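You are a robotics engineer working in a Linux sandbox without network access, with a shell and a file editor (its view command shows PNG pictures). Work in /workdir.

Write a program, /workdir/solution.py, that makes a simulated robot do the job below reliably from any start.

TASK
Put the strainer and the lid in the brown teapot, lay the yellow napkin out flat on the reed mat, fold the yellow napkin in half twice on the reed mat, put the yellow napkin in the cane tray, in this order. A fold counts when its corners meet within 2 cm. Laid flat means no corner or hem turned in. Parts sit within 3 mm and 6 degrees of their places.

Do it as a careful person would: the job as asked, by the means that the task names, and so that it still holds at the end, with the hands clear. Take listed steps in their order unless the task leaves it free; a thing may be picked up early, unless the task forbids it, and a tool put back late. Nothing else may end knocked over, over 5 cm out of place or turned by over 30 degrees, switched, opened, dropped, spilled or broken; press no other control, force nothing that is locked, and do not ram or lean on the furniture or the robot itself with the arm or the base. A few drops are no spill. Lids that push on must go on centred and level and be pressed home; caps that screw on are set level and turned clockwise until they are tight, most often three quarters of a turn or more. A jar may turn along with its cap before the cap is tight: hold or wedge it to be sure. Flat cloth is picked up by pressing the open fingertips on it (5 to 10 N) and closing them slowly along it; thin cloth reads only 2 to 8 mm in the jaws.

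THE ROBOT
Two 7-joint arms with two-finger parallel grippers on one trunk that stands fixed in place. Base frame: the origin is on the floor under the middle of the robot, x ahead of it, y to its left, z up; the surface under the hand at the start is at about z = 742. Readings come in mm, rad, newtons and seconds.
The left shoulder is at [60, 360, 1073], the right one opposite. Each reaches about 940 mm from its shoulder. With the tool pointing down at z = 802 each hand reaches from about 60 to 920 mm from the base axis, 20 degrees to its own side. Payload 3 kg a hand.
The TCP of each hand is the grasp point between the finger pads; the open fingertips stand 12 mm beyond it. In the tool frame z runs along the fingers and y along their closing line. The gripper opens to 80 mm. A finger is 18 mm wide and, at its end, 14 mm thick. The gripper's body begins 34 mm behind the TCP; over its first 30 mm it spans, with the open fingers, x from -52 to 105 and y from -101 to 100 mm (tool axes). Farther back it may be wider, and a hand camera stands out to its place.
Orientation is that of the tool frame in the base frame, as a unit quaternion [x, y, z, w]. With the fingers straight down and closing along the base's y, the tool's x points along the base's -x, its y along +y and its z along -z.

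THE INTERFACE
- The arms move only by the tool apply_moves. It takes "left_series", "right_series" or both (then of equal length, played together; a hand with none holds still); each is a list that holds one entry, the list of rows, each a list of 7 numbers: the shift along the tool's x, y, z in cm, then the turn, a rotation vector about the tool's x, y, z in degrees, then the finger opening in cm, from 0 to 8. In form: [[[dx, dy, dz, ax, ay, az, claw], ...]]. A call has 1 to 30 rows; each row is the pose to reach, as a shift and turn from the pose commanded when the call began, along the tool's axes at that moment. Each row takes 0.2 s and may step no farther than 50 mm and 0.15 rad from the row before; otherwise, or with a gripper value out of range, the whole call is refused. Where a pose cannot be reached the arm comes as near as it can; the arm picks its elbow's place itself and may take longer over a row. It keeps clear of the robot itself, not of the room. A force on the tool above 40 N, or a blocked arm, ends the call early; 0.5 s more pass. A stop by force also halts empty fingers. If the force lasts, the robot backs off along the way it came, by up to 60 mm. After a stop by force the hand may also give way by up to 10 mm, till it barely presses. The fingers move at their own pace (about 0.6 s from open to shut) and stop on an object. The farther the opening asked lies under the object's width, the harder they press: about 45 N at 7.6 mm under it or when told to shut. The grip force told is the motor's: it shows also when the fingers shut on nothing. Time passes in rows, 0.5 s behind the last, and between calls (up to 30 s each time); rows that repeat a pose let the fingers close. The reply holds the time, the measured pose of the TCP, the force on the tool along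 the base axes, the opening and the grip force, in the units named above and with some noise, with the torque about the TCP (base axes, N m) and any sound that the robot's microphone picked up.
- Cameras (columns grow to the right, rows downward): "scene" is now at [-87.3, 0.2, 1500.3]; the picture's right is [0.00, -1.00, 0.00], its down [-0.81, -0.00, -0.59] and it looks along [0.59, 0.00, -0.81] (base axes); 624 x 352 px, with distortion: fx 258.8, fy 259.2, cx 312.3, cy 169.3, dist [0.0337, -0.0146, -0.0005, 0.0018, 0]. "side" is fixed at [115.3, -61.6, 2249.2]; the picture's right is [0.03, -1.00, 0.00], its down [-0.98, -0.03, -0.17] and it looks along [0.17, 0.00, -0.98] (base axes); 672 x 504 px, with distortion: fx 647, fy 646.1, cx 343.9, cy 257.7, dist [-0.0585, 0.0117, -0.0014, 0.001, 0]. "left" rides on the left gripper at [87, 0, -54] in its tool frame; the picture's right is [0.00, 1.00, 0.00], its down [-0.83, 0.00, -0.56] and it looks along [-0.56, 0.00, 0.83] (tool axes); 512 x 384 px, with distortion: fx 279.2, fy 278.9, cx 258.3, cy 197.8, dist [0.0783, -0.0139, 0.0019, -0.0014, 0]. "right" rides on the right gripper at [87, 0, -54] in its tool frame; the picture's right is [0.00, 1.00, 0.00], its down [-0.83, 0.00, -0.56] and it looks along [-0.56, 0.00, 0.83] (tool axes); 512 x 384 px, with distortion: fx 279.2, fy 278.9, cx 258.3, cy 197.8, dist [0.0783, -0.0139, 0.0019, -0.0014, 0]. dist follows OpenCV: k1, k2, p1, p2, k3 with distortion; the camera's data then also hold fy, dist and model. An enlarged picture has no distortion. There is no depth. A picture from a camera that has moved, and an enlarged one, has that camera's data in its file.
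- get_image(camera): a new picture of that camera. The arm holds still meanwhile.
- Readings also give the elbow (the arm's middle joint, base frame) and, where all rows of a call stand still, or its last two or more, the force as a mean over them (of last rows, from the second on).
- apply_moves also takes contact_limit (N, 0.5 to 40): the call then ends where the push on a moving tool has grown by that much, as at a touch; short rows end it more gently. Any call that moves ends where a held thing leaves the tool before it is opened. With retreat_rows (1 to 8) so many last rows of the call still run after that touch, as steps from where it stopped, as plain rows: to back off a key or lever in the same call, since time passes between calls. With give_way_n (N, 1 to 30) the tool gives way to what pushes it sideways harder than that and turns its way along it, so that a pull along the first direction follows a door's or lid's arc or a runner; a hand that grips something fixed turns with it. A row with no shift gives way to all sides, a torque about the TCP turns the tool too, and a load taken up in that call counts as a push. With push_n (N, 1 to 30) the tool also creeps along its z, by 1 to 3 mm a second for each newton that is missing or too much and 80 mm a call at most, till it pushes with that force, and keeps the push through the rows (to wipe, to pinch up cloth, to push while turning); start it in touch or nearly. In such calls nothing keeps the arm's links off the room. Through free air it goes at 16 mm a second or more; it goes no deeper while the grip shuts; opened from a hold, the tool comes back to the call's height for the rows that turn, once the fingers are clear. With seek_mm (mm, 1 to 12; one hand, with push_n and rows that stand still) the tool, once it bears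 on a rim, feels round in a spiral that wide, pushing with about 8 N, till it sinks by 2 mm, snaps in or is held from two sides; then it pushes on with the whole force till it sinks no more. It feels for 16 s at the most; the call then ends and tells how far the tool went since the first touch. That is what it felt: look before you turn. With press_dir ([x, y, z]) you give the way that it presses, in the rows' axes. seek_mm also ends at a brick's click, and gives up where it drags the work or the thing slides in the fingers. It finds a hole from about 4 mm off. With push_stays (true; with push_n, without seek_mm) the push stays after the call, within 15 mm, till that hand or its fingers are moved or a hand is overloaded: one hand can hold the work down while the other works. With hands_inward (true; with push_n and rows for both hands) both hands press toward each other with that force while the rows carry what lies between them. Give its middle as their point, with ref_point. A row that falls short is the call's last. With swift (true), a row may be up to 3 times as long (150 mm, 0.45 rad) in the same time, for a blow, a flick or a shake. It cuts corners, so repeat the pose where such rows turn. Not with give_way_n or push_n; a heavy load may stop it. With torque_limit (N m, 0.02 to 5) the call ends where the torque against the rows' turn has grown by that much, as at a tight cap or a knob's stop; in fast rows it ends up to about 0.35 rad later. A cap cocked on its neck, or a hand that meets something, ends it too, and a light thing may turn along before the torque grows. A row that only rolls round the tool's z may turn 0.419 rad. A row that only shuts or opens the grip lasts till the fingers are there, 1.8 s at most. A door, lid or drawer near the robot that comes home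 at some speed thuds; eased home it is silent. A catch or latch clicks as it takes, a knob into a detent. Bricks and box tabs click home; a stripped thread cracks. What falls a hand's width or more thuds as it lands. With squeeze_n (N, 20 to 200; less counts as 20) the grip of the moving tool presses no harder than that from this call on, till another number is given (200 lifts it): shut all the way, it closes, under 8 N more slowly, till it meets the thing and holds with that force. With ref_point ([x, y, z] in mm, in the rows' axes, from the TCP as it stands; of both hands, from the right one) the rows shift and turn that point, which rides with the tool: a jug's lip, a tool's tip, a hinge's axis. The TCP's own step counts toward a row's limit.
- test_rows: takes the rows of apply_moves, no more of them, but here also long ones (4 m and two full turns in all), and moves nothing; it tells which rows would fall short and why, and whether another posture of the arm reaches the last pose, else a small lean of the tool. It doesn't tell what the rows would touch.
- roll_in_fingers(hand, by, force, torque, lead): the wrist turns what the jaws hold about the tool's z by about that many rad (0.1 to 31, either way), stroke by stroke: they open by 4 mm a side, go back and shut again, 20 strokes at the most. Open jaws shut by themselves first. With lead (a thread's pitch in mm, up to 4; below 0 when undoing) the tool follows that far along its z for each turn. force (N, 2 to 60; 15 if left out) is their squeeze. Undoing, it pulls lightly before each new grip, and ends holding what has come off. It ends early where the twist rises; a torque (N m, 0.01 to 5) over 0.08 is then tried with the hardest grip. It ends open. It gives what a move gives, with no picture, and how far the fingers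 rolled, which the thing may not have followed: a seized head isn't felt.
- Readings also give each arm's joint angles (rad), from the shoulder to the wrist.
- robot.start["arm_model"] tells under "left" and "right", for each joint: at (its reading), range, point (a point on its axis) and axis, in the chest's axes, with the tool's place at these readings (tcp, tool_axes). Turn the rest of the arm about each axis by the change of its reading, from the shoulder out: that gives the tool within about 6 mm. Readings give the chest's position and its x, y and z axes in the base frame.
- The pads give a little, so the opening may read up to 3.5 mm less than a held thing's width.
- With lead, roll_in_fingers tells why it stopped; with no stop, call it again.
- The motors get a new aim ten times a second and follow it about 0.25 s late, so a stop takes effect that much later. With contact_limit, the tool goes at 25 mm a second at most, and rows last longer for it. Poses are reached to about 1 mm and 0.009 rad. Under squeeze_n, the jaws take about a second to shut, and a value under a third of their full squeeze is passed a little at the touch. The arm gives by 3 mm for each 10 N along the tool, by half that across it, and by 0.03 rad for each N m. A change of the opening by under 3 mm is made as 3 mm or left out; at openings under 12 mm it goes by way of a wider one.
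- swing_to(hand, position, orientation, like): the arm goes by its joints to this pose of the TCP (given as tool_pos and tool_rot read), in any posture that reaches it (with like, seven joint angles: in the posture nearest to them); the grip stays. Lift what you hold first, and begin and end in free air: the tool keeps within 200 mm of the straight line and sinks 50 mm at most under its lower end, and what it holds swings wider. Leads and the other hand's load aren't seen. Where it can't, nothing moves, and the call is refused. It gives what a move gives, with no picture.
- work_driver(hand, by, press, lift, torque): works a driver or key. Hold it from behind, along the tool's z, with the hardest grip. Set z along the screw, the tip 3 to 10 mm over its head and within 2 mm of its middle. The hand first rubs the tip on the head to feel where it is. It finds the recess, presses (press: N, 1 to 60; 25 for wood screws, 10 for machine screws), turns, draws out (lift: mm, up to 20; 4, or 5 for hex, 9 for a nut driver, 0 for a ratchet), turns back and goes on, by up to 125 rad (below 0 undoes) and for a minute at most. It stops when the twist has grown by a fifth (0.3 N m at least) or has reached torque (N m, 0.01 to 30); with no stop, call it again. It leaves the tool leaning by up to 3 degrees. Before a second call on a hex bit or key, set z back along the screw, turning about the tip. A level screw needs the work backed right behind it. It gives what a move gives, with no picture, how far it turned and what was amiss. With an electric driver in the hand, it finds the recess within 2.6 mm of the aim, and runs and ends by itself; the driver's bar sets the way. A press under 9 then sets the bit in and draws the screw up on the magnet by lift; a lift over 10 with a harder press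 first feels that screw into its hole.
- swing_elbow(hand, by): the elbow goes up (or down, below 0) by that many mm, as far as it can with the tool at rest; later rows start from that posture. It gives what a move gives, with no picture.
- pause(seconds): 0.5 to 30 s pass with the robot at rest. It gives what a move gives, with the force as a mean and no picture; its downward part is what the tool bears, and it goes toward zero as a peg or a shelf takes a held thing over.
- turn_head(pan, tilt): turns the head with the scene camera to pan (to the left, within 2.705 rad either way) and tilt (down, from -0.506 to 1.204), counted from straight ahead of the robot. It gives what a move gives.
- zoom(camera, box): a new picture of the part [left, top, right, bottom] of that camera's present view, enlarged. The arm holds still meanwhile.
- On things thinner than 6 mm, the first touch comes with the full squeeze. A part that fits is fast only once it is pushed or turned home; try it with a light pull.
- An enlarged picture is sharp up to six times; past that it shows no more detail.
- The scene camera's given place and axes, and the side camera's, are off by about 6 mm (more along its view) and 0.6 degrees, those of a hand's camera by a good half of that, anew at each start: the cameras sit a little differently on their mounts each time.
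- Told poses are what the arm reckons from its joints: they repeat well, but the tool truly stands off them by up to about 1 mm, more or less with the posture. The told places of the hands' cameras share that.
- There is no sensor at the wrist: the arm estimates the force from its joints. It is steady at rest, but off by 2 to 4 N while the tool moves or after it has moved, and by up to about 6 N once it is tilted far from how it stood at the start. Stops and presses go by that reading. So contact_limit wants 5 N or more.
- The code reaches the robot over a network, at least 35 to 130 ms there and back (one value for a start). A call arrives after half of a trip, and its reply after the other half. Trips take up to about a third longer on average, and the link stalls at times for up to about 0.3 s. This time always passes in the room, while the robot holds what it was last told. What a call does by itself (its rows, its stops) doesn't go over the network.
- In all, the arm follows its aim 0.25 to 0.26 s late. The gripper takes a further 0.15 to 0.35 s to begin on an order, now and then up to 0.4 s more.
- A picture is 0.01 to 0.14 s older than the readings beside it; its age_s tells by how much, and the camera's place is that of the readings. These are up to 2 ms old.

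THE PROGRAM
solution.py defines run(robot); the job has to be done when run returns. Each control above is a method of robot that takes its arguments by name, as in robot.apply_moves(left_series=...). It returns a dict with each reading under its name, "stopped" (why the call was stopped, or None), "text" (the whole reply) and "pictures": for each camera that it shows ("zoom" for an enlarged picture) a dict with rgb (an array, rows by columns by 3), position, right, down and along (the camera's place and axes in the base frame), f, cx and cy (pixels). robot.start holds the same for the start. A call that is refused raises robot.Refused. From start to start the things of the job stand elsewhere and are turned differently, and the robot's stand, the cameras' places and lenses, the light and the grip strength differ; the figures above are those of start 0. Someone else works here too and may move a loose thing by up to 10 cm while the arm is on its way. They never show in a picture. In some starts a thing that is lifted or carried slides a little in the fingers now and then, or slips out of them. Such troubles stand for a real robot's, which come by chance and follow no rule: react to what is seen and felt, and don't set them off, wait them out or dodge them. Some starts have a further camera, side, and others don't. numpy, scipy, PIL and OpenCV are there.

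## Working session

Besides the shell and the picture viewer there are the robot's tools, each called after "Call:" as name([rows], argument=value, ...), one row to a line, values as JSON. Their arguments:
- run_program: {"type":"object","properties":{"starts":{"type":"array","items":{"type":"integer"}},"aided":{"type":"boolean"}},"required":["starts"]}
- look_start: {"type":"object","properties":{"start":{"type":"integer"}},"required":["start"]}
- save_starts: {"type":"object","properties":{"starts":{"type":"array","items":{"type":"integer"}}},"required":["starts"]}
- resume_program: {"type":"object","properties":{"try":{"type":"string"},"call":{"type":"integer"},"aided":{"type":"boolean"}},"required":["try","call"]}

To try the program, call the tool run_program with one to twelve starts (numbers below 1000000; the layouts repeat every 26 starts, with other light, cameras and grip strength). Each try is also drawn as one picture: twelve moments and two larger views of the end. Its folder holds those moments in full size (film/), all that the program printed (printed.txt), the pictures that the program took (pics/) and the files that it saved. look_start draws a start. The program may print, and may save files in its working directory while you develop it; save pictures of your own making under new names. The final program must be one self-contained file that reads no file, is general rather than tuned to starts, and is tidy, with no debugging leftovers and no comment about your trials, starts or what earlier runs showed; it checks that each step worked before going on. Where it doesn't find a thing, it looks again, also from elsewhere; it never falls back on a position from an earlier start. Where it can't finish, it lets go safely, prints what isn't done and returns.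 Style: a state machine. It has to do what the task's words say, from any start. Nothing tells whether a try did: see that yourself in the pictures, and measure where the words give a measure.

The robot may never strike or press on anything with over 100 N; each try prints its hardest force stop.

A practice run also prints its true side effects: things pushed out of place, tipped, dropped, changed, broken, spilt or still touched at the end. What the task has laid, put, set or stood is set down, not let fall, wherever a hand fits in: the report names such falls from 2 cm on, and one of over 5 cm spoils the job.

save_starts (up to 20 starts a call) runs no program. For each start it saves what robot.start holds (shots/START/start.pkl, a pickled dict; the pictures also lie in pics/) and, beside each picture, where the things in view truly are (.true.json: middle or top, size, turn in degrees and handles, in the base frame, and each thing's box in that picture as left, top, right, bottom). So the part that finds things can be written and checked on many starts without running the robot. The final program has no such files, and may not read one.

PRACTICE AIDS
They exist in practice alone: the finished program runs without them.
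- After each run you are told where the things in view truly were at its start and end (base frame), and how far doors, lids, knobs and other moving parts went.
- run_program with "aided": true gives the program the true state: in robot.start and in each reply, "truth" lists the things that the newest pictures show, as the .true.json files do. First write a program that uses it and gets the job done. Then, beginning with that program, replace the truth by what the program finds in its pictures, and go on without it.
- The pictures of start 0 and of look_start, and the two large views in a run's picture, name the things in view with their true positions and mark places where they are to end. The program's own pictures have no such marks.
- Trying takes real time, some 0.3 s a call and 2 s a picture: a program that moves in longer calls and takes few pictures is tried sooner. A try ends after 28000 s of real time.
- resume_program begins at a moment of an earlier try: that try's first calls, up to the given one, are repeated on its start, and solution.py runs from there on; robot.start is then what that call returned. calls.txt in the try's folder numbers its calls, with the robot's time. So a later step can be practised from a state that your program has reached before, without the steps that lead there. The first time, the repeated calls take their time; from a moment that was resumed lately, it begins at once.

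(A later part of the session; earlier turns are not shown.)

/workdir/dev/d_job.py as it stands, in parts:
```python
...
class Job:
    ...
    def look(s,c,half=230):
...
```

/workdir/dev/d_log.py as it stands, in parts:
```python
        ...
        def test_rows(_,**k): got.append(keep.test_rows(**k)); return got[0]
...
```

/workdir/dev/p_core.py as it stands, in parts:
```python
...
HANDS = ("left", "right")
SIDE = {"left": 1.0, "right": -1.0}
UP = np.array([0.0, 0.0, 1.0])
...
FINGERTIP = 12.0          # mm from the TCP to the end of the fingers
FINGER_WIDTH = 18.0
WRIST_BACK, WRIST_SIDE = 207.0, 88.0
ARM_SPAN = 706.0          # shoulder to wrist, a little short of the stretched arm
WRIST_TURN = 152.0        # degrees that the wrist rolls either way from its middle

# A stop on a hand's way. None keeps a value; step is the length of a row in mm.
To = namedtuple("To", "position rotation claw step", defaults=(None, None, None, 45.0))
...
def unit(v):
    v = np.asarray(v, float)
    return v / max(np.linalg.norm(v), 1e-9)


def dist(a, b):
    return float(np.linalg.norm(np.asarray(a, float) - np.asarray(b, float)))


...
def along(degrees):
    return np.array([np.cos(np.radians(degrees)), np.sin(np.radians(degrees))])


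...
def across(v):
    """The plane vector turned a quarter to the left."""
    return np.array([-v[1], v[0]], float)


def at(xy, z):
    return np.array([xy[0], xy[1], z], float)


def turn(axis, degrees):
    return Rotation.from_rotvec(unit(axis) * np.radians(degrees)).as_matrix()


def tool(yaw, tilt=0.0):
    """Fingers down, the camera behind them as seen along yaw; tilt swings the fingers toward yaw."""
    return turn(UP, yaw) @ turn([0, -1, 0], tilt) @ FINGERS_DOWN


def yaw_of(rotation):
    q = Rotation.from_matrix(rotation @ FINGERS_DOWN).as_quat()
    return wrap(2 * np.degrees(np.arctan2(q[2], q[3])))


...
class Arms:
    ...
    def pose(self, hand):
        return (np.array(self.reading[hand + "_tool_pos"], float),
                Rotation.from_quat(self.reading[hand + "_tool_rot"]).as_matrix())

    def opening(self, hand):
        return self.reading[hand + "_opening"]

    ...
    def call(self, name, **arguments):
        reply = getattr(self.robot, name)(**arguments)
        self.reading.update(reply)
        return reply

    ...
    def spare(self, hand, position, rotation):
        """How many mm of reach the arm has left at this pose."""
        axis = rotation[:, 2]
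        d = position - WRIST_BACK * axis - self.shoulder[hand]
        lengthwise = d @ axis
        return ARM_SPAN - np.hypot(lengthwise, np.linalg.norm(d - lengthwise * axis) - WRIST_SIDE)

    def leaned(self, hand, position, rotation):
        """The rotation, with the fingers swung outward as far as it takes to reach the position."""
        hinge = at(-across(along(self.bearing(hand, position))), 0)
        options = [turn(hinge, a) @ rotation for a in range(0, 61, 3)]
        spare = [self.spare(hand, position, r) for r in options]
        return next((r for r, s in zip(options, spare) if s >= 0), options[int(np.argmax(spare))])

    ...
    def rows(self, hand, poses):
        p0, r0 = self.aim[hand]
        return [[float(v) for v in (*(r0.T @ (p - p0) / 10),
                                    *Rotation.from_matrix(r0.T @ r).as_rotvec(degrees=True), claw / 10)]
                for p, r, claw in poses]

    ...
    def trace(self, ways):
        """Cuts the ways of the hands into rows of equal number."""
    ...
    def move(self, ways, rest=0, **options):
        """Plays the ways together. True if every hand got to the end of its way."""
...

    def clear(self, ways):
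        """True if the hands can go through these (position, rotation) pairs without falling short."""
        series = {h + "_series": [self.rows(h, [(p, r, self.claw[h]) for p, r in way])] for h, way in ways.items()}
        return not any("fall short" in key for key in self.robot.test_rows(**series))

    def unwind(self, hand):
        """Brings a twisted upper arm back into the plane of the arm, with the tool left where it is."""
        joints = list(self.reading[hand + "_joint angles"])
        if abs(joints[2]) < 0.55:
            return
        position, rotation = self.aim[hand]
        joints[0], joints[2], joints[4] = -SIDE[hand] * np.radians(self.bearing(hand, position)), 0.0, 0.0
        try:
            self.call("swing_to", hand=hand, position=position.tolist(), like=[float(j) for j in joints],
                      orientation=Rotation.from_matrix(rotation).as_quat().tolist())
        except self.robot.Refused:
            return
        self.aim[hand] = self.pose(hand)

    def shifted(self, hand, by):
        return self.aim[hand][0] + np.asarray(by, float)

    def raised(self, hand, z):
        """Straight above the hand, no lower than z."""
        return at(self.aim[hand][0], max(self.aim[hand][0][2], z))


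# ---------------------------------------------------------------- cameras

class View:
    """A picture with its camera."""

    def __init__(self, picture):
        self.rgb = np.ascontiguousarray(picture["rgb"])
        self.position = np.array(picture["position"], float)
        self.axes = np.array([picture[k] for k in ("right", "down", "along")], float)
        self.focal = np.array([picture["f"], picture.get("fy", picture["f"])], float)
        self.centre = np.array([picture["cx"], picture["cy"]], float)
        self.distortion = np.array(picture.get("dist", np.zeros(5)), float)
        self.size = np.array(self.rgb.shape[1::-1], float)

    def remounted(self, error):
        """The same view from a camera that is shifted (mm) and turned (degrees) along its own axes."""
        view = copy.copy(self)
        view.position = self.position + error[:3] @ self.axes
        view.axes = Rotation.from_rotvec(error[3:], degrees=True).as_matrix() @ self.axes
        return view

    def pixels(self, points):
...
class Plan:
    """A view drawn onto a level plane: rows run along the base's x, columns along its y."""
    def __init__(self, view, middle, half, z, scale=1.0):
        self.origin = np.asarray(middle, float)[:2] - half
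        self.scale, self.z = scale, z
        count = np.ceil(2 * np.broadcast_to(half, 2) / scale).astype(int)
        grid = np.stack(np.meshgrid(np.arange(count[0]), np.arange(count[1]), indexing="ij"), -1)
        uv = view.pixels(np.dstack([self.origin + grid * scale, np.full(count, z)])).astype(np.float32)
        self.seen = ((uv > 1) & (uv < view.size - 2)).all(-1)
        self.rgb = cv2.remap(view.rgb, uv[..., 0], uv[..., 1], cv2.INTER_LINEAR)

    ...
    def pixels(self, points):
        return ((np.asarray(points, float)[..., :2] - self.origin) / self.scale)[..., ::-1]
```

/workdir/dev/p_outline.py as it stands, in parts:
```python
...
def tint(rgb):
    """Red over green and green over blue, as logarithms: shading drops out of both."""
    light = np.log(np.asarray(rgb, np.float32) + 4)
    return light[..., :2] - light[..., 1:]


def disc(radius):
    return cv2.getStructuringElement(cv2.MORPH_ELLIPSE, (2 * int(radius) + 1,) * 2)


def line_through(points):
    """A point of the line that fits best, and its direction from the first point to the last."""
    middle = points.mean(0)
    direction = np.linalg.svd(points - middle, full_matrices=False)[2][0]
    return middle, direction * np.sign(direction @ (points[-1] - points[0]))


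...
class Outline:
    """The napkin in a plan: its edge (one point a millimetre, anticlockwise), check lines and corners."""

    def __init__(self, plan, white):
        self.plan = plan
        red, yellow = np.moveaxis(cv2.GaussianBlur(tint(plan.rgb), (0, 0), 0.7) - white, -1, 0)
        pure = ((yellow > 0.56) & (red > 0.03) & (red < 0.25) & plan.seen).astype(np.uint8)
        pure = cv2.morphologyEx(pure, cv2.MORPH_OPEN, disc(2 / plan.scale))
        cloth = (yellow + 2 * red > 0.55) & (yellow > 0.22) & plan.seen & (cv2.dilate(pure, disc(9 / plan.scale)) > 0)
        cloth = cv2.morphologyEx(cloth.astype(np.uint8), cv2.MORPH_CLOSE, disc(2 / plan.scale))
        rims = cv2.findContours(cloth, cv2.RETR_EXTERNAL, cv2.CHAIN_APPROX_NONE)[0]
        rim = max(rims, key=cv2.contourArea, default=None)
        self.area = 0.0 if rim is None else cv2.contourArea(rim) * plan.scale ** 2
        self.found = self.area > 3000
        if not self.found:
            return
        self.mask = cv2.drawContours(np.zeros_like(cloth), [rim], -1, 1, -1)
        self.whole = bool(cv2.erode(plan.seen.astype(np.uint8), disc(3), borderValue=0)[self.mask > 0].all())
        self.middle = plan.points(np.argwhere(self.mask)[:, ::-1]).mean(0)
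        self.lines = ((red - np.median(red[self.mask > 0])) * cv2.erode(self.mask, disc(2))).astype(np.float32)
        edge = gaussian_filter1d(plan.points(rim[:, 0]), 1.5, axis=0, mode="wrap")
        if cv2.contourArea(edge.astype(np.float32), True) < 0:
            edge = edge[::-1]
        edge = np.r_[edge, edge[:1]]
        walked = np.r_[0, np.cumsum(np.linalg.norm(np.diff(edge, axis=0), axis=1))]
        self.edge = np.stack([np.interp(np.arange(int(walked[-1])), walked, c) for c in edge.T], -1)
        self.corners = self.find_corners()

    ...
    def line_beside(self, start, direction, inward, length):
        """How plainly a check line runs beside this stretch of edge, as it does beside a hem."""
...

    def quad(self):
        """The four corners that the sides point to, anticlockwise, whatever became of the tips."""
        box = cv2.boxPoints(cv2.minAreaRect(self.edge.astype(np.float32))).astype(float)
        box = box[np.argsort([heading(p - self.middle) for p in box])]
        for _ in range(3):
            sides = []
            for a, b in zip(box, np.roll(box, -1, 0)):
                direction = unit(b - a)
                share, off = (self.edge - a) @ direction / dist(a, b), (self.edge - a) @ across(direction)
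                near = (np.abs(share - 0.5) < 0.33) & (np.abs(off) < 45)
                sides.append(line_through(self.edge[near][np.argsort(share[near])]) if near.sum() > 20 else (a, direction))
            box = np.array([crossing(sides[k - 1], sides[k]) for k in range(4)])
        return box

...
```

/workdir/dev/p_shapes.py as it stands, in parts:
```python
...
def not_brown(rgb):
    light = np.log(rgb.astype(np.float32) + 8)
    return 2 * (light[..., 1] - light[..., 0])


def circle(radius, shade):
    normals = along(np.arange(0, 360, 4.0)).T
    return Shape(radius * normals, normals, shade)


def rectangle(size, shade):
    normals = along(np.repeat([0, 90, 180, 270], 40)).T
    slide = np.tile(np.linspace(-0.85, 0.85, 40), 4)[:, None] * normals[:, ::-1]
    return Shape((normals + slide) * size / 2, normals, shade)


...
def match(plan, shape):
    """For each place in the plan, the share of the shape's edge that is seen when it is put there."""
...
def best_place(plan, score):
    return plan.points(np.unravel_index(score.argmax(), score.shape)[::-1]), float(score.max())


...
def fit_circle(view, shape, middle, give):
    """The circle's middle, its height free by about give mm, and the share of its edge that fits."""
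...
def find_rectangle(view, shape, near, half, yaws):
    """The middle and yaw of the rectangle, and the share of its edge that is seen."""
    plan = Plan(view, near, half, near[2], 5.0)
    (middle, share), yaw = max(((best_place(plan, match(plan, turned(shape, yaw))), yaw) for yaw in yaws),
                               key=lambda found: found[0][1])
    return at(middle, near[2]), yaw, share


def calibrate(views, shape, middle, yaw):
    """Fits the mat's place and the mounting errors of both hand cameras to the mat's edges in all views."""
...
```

```bash
cd /workdir; cp -r dev dev_old; python3 - <<'E'
s=open('dev/p_core.py').read()
s=s.replace('ARM_SPAN = 706.0 ','ARM_SPAN = 702.0 ')
s=s.replace('''WRIST_TURN = 152.0        # degrees that the wrist rolls either way from its middle
''','''SAFE_HEIGHT = 890.0       # the fingers pass over everything on the table
''')
s=s.replace('''def yaw_of(rotation):''','''def fingertip_drop(rotation, claw):
    """How far the lowest edge of the fingertips lies under the TCP."""
    return float(np.abs(rotation[2]) @ [FINGER_WIDTH / 2, claw / 2 + 7, FINGERTIP])


def other(hand):
    return HANDS[hand == "left"]


def yaw_of(rotation):''')
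a=s.index('    def clear(self, ways):'); b=s.index('    def unwind(self, hand):')
s=s[:a]+'''    def clear(self, ways):
        """True if the hands can go these ways without falling short."""
        series = {}
        for h, poses in self.trace(ways).items():
            picked = np.linspace(len(poses) - 1, 0, min(len(poses), 30)).round().astype(int)[::-1]
            series[h + "_series"] = [self.rows(h, [poses[k] for k in picked])]
        try:
            return not any("fall short" in key for key in self.robot.test_rows(**series))
        except self.robot.Refused:
            return False

    def swing(self, hand, position, rotation, **options):
        try:
            self.call("swing_to", hand=hand, position=position.tolist(),
                      orientation=Rotation.from_matrix(rotation).as_quat().tolist(), **options)
        except self.robot.Refused:
            return False
        self.aim[hand] = self.pose(hand)
        return True

    def unwind(self, hand):
        """Brings a twisted upper arm back into the plane of the arm, with the tool left where it is."""
        joints = [float(j) for j in self.reading[hand + "_joint angles"]]
        if abs(joints[2]) > 0.55 and self.aim[hand][0][2] > SAFE_HEIGHT + 30:
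            joints[0] = -SIDE[hand] * float(np.radians(self.bearing(hand, self.aim[hand][0])))
            joints[2] = joints[4] = 0.0
            self.swing(hand, *self.aim[hand], like=joints)

    def travel(self, goals):
        """Lifts the hands off the work and apart, and takes them to their goals in free air."""
        gap = (self.aim["left"][0] - self.aim["right"][0])[:2]
        apart = at(unit(gap), 0) * max(340 - np.linalg.norm(gap), 0) / 2
        ways = {h: [To(self.raised(h, 790), step=30), To(self.raised(h, SAFE_HEIGHT) + SIDE[h] * apart), goal]
                for h, goal in goals.items()}
        arrived = self.move(ways, rest=1)
        for hand in sorted(goals, key=lambda h: -SIDE[h] * goals[h].position[1]):
            self.unwind(hand)
            if not (arrived or self.move({hand: [To(self.raised(hand, SAFE_HEIGHT + 50)), goals[hand]]}, rest=1)):
                self.swing(hand, *goals[hand][:2])
        return all(dist(self.aim[h][0], goal.position) < 10 for h, goal in goals.items())

    def settle(self, hand):
        """Takes up what the hand is off its aim."""
        self.move({hand: [To(2 * self.aim[hand][0] - self.pose(hand)[0])]})

'''+s[s.index('    def shifted(self'):]
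open('dev/p_core.py','w').write(s)

s=open('dev/p_outline.py').read()
s=s.replace('''    def __init__(self, plan, white):
        self.plan = plan''','''    def __init__(self, plan, white, on_cane):
        self.plan = plan''')
s=s.replace('''        pure = ((yellow > 0.56) & (red > 0.03) & (red < 0.25) & plan.seen).astype(np.uint8)
        pure = cv2.morphologyEx(pure, cv2.MORPH_OPEN, disc(2 / plan.scale))
        cloth = (yellow + 2 * red > 0.55) & (yellow > 0.22) & plan.seen & (cv2.dilate(pure, disc(9 / plan.scale)) > 0)
''','''        pure = ((yellow > np.where(on_cane, 0.66, 0.56)) & (red > 0.03) & (red < 0.25) & plan.seen).astype(np.uint8)
        pure = cv2.morphologyEx(pure, cv2.MORPH_OPEN, disc(2 / plan.scale))
        cloth = np.where(on_cane, yellow > 0.58, (yellow + 2 * red > 0.55) & (yellow > 0.22))
        cloth &= plan.seen & (cv2.dilate(pure, disc(9 / plan.scale)) > 0)
''')
s=s.replace('''    def quad(self):''','''    def tips(self):
        """The places on the edge where it juts out."""
        bends = self.bends(30)
        return np.flatnonzero((bends > 22) & (bends >= maximum_filter1d(bends, 41, mode="wrap")))

    def hems(self):
        """For each point of the edge, whether it runs straight with a check line beside it."""
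        count, straight = len(self.edge), np.abs(self.bends(24)) < 28
        plain = np.zeros(count, bool)
        for i in np.flatnonzero(straight)[::8]:
            index = np.arange(i - 22, i + 23) % count
            middle, direction = line_through(self.edge[index])
            plain[index] |= self.line_beside(middle - 25 * direction, direction, across(direction), 46) > 0.045
        return plain

    def box(self):
        """The middle of the smallest rectangle round it, and its short and long side as vectors."""
        points = cv2.boxPoints(cv2.minAreaRect(self.edge.astype(np.float32))).astype(float)
        return (points.mean(0), *sorted([points[1] - points[0], points[2] - points[1]], key=np.linalg.norm))

    def quad(self):''')
open('dev/p_outline.py','w').write(s)
s=open('dev/p_core.py').read()
s=s.replace('''        uv = view.pixels(np.dstack([self.origin + grid * scale, np.full(count, z)])).astype(np.float32)''','''        self.grid = self.origin + grid * scale
        uv = view.pixels(np.dstack([self.grid, np.full(count, z)])).astype(np.float32)''')
s=s.replace("self.scale, self.z = scale, z","self.scale = scale")
open('dev/p_core.py','w').write(s)
E
cat > dev/p_eyes.py <<'E'


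# ---------------------------------------------------------------- the table and what stands on it

TABLE_Z, MAT_Z, TRAY_Z, TRAY_RIM_Z = 740.0, 742.0, 745.0, 760.0
MAT_HALF = 220.0
TRAY_SIZE = np.array([360.0, 220.0])
MAT = rectangle(np.full(2, 2 * MAT_HALF), blueness)
TRAY = rectangle(TRAY_SIZE, blueness)

# A round thing shows an edge this high over its foot, and is brown or not at the probe's radius.
Round = namedtuple("Round", "edge height probe brown")
MOUTH = Round(circle(26.2, brightness), 77.0, 30.0, True)
# A part is gripped this high over its foot, from this opening to this width; seated, its foot is at this z.
Part = namedtuple("Part", "name look height grip claw width seat")
STRAINER = Part("strainer", Round(circle(23.0, brightness), 55.0, 26.0, False), 57.0, 60.0, 80.0, 57.8, 780.0)
LID = Part("lid", Round(circle(30.3, not_brown), 9.0, 21.0, True), 33.0, 32.5, 50.0, 17.0, 830.0)


def find_round(view, thing, near, half, floor):
    """The foot of the round thing within half of near, or None; floor gives the height under a place."""
    plan = Plan(view, near, half + 36, floor(near) + thing.height, max(half / 220, 0.7))
    score = match(plan, thing.edge)
    for _ in range(4):
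        spot, share = best_place(plan, score)
        if share < 0.2:
            break
        score[np.linalg.norm(plan.grid - spot, axis=-1) < 15] = 0
        middle, share = fit_circle(view, thing.edge, at(spot, floor(spot) + thing.height), 0.1)
        ring = np.c_[middle[:2] + thing.probe * thing.edge.normals, np.full(len(thing.edge.normals), middle[2])]
        uv = np.clip(view.pixels(ring), 0, view.size - 1).astype(int)
        if share > 0.42 and (np.median(not_brown(view.rgb[uv[:, 1], uv[:, 0]])) < -0.5) == thing.brown:
            return middle - thing.height * UP
    return None


class Eyes:
    """Takes the hand cameras over the table and corrects their pictures."""

    SIGHT_LINE = unit([-0.41, 0.0, 0.91])  # in the tool frame, through a part of the picture clear of the fingers

    def __init__(self, arms):
        self.arms = arms
        self.errors = {camera: np.zeros(6) for camera in (*HANDS, "scene")}
        self.lens, self.mount = {}, {}
        for hand in HANDS:
            position, rotation = arms.pose(hand)
            self.lens[hand] = lens = View(arms.robot.start["pictures"][hand])
            self.mount[hand] = (lens.position - position) @ rotation, lens.axes @ rotation

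    def view(self, camera):
        return View(self.arms.call("get_image", camera=camera)["pictures"][camera]).remounted(self.errors[camera])

    def close_up(self, hand, middle, half):
        """An enlarged view of the square about the middle."""
        position, rotation = self.arms.pose(hand)
        lens = copy.copy(self.lens[hand])
        lens.position, lens.axes = position + rotation @ self.mount[hand][0], self.mount[hand][1] @ rotation.T
        uv = np.clip(lens.pixels(middle + half * np.array([[1, 1, 0], [1, -1, 0], [-1, 1, 0], [-1, -1, 0]])), 0, lens.size)
        if np.ptp(uv, axis=0).min() < 40:
            return self.view(hand)
        reply = self.arms.call("zoom", camera=hand, box=[int(v) for v in (*uv.min(0), *uv.max(0))])
        return View(reply["pictures"]["zoom"]).remounted(self.errors[hand])

    def station(self, hand, target, yaw, distance):
        """The pose from which the camera looks at the target as steeply as the arm allows."""
        hinge = at(-across(along(self.arms.bearing(hand, target))), 0)
        stops = []
        for lean in sorted(range(-24, 49, 3), key=abs):
            rotation = turn(hinge, lean) @ tool(yaw, -24)
            stops.append(To(target - rotation @ (self.mount[hand][0] + distance * self.SIGHT_LINE), rotation, 80.0))
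        return min(stops, key=lambda stop: max(abs(self.arms.spare(hand, *stop[:2]) - 125), 110))

    def parked(self, hand, clear_of):
        """A pose on the hand's own side, well away from that place."""
        return To(np.array([600.0, SIDE[hand] * max(440, SIDE[hand] * clear_of[1] + 430), 960.0]), tool(-30 * SIDE[hand]), 80.0)

    def go_over(self, target, hand=None, yaw=0.0, distance=430.0):
        """Brings a camera over the target and tells whose it is."""
        hand = hand or HANDS[int(target[1] < -30)]
        stop = self.station(hand, target, yaw, distance)
        self.arms.travel({hand: stop, other(hand): self.parked(other(hand), stop.position)})
        return hand


class Stuck(Exception):
    """The job cannot go on."""


class Table:
    """Where the mat, the tray and the teapot are."""

    def __init__(self, arms, eyes):
        self.arms, self.eyes = arms, eyes
        self.mat = self.tray = self.pot = None
        self.tray_yaw, self.white = 0.0, {}

    def find_mat(self):
        """Finds the mat, and by its edges and its colour sets the hand cameras right."""
        yaws = range(-12, 13, 3)
        for pan, tilt in ((None, None), (0.0, 0.85), (-0.4, 0.75), (0.4, 0.75)):
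            if pan is not None:
                self.arms.travel({h: self.eyes.parked(h, [0, 250 * SIDE[h]]) for h in HANDS})
                self.arms.call("turn_head", pan=pan, tilt=tilt)
            middle, _, share = find_rectangle(self.eyes.view("scene"), MAT, at([650, 0], MAT_Z), np.array([550, 750]), yaws)
            if share < 0.55:
                continue
            views = [(h, self.eyes.view(self.eyes.go_over(middle, h, yaw)))
                     for h, yaw in (("right", 0), ("right", 90), ("left", -90), ("left", 0))]
            middle, yaw, _ = find_rectangle(views[0][1], MAT, middle, 320, yaws)
            self.mat, errors, share = calibrate(views, MAT, middle, yaw)
            if share > 0.8:
                self.eyes.errors.update(errors)
                for hand, view in views:
                    plan = Plan(view, self.mat, 200, MAT_Z, 4.0)
                    self.white[hand] = np.median(tint(plan.rgb[plan.seen]), 0)
                return
        raise Stuck("the reed mat was not found")

    def find_tray(self):
        """Finds the cane tray beside the mat, and the teapot by its mouth or by what is in it."""
        for shift, yaw in (((0, -350), 0), ((70, -380), 90), ((-70, -480), 0)):
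            near = at(self.mat + shift, TRAY_RIM_Z)
            view = self.eyes.view(self.eyes.go_over(near, "right", yaw))
            middle, self.tray_yaw, share = find_rectangle(view, TRAY, near, 330, range(-30, 31, 3))
            self.tray = middle[:2]
            pot = self.pot_in(view, self.tray, 300)
            self.pot = self.pot if pot is None else pot
            if share > 0.4 and self.pot is not None:
                return
        raise Stuck("the cane tray with the teapot was not found")

    def pot_in(self, view, near, half):
        for thing, z in ((STRAINER.look, STRAINER.seat), (MOUTH, TRAY_Z)):
            foot = find_round(view, thing, near, half, lambda _: z)
            if foot is not None:
                return foot[:2]
        return None

    def in_tray(self, points, margin=0.0):
        local = (np.asarray(points)[..., :2] - self.tray) @ turn(UP, self.tray_yaw)[:2, :2]
        return (np.abs(local) < TRAY_SIZE / 2 + margin).all(-1)

    def on_mat(self, points, margin=0.0):
        return (np.abs(np.asarray(points)[..., :2] - self.mat) < MAT_HALF + margin).all(-1)

    def floor(self, spot):
        return MAT_Z if self.on_mat(spot, 8) else TRAY_Z if self.in_tray(spot) else TABLE_Z

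    def misses_pot(self, position, rotation):
        """True if the gripper's body keeps clear of the teapot."""
        x, y, _ = (at(self.pot, position[2] + 34) - position) @ rotation
        return position[2] > 850 or np.hypot(max(-52 - x, x - 105, 0), max(abs(y) - 101, 0)) > 98

    def places(self, first):
        """Where to look for a thing: where it was last, then all over the table."""
        shifts = ((80, 370), (0, 0), (0, -350), (250, 300), (-100, 430), (250, -100))
        return ([] if first is None else [first[:2]]) + [self.mat + shift for shift in shifts]

    def napkin_in(self, view, hand, near, half, scale=1.0):
        plan = Plan(view, near, half, self.floor(near) + 1, scale)
        return Outline(plan, self.white[hand], self.in_tray(plan.grid, 12))
E
cat > dev/p_teapot.py <<'E'


# ---------------------------------------------------------------- the strainer and the lid

class TeapotStates:
    """The left hand fetches a part to the mat, the right hand seats it in the teapot."""

    LOW_CARRY = 12.0

    def find_part(self):
        self.count("finding the " + self.part.name, 10)
        for place in self.table.places(self.spot):
            hand = self.eyes.go_over(at(place, MAT_Z))
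            view = self.eyes.view(hand)
            self.spot = find_round(view, self.part.look, place, 330, self.table.floor)
            if self.spot is not None:
                self.note_clutter(view, hand, place)
                return self.pick_part
        raise Stuck(f"the {self.part.name} was not found standing on the table")

    def note_clutter(self, view, hand, place):
        """Notes what a carried part has to keep clear of, as (point, room, height)."""
        napkin = self.table.napkin_in(view, hand, place, 380, 2.0)
        lid = find_round(view, LID.look, place, 330, self.table.floor) if self.part is STRAINER else None
        if napkin.found:
            self.napkin_at = napkin.middle
            self.clutter["napkin"] = [(point, 45.0, 65.0) for point in napkin.edge[::15]]
        if lid is not None:
            self.clutter["lid"] = [(lid[:2], 85.0, LID.height)]

    def lift_over(self, points):
        """How high a part has to be carried along these points."""
        heights = [height for things in self.clutter.values() for point, room, height in things
                   if np.linalg.norm(points - point, axis=1).min() < room]
        return self.LOW_CARRY + max(heights + [TRAY_RIM_Z - TABLE_Z] * int(self.table.in_tray(points, 35).any()), default=0.0)

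    def grasp_point(self, spot, rotation):
        return spot + (self.part.grip - 6) * UP - 6 * rotation[:, 2] + 6 * rotation[2, 0] * rotation[:, 0]

    def choose_hand(self):
        """The right hand, held as the teapot needs it, if it reaches the part so; else the left."""
        rotation = self.arms.leaned("right", at(self.table.pot, 840), tool(90))
        if self.arms.spare("right", self.grasp_point(self.spot, rotation), rotation) > 0:
            return "right", rotation
        bearing = self.arms.bearing("left", self.spot)
        options = [tool(bearing)] + [tool(bearing - 180, -tilt) for tilt in range(4, 49, 2)]
        return "left", next((r for r in options if self.arms.spare("left", self.grasp_point(self.spot, r), r) > -6), options[-1])

    def pick_part(self):
        self.count("gripping the " + self.part.name, 14)
        arms, part = self.arms, self.part
        self.hand, rotation = hand, _ = self.choose_hand()
        hover, back = self.grasp_point(self.spot, rotation) - 75 * rotation[:, 2], -rotation[:, 2]
        above = To(at(hover, max(hover[2], SAFE_HEIGHT)), rotation, part.claw)
        arms.travel({hand: above, other(hand): self.eyes.parked(other(hand), self.spot)})
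        arms.move({hand: [To(hover)]}, rest=1)
        seen = self.see_part(hand, 75)
        if seen is None:
            return self.find_part
        moved, self.spot = dist(seen, self.spot), seen
        if moved > 25:
            return self.pick_part
        grasp = self.grasp_point(seen, rotation)
        arms.move({hand: [To(grasp + 30 * back, step=25)]})
        arrived = arms.move({hand: [To(grasp, step=5)]}, contact_limit=7)
        still = self.see_part(hand, 45)
        if arrived and still is not None and dist(still, seen) < 8:
            offset = seen - arms.pose(hand)[0]
            self.foot = offset - rotation[:, 1] * (offset @ rotation[:, 1])
            arms.move({hand: [To(claw=0.0), To()]}, squeeze_n=25)
            if self.holds_part():
                return self.seat_part if hand == "right" else self.set_part_on_mat
        self.let_part_go()
        return self.pick_part

    def see_part(self, hand, half):
        view = self.eyes.close_up(hand, self.spot + self.part.look.height * UP, half)
        return find_round(view, self.part.look, self.spot, half, self.table.floor)

    def holds_part(self):
        return abs(self.arms.opening(self.hand) - self.part.width) < 3

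    def let_part_go(self):
        position, rotation = self.arms.aim[self.hand]
        self.arms.move({self.hand: [To(claw=self.part.claw), To(), To(position - 70 * rotation[:, 2], step=25)]}, squeeze_n=200)

    def carry(self, *feet, step=45.0, **options):
        """Takes the part's foot through these points. True if it is still in the fingers."""
        self.arms.move({self.hand: [To(foot - self.foot, step=step) for foot in feet]}, **options)
        self.spot = self.arms.pose(self.hand)[0] + self.foot
        return self.holds_part()

    def part_slipped(self):
        self.arms.move({self.hand: [To(self.arms.shifted(self.hand, 50 * UP), step=25)]}, squeeze_n=200)
        return self.check_seat if dist(self.spot[:2], self.table.pot) < 90 else self.find_part

    def set_part_on_mat(self):
        """Puts the part down where both hands reach it."""
        def way(goal):
            return np.linspace(start[:2], goal, 25)

        start = self.spot
        goals = [self.table.mat + (x, y) for x in range(-150, 151, 30) for y in range(-60, 151, 30)]
        goal = min(goals, key=lambda g: dist(g, (590, -20)) + 3 * self.lift_over(way(g)) + 30 * self.lift_over(g[None]))
        height = max(start[2], TABLE_Z + self.lift_over(way(goal)))
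        if not (self.carry(at(start[:2] + 5 * unit(goal - start[:2]), height), step=12)
                and self.carry(at(goal, height), at(goal, MAT_Z + 8))
                and self.carry(at(goal, MAT_Z - 5), step=4, contact_limit=5)):
            return self.part_slipped
        self.let_part_go()
        self.spot = at(goal, MAT_Z)
        return self.pick_part

    def seat_part(self):
        """Carries the part low to the teapot, looks at its mouth, and lowers the part until it bears."""
        part, table = self.part, self.table
        start, over = self.spot, (825.0 if part is STRAINER else STRAINER.seat + STRAINER.height) + 10
        gate = table.pot + unit(start[:2] - table.pot) * min(210, dist(start[:2], table.pot))
        low = TABLE_Z + self.lift_over(np.linspace(start[:2], gate, 25))
        if not (self.carry(at(start, low), step=12) and self.carry(at(gate, low), at(gate, over))):
            return self.part_slipped
        for nudge in (0.0, 3.5, -3.5):
            if not self.carry(at(table.pot + (0, 50), over), rest=1):
                return self.part_slipped
            pot = table.pot_in(self.eyes.close_up("right", at(table.pot, over - 12), 60), table.pot, 60)
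            if pot is None:
                break
            table.pot, aim = pot, pot + (0, nudge)
            if not self.carry(at(aim, over - 3), step=20):
                return self.part_slipped
            self.arms.settle("right")
            aim = self.arms.aim["right"][0] + self.foot
            if not self.carry(at(aim, part.seat - 6), step=5, contact_limit=6):
                return self.part_slipped
            if -4 < self.spot[2] - part.seat < (12 if part is STRAINER else 3.5):
                self.let_part_go()
                return self.check_seat
            if not self.carry(at(aim, over), step=12):
                return self.part_slipped
        if not self.carry(at(gate, over)):
            return self.part_slipped
        self.pot_lost = True
        return self.set_part_on_mat

    def check_seat(self):
        table = self.table
        view = self.eyes.close_up(self.eyes.go_over(at(table.pot, 840), "right", 90, 170), at(table.pot, 840), 70)
        ring = find_round(view, STRAINER.look, table.pot, 70, lambda _: STRAINER.seat)
        if self.part is STRAINER and ring is not None:
            table.pot, self.part = ring[:2], LID
            self.spot = None
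            self.clutter.pop("lid", None)
            self.done("put the strainer in the teapot")
            return self.find_part
        if self.part is LID and ring is None:
            self.done("put the lid on the teapot")
            return self.spread
        return self.find_part
E
```

```text
(no output)
```

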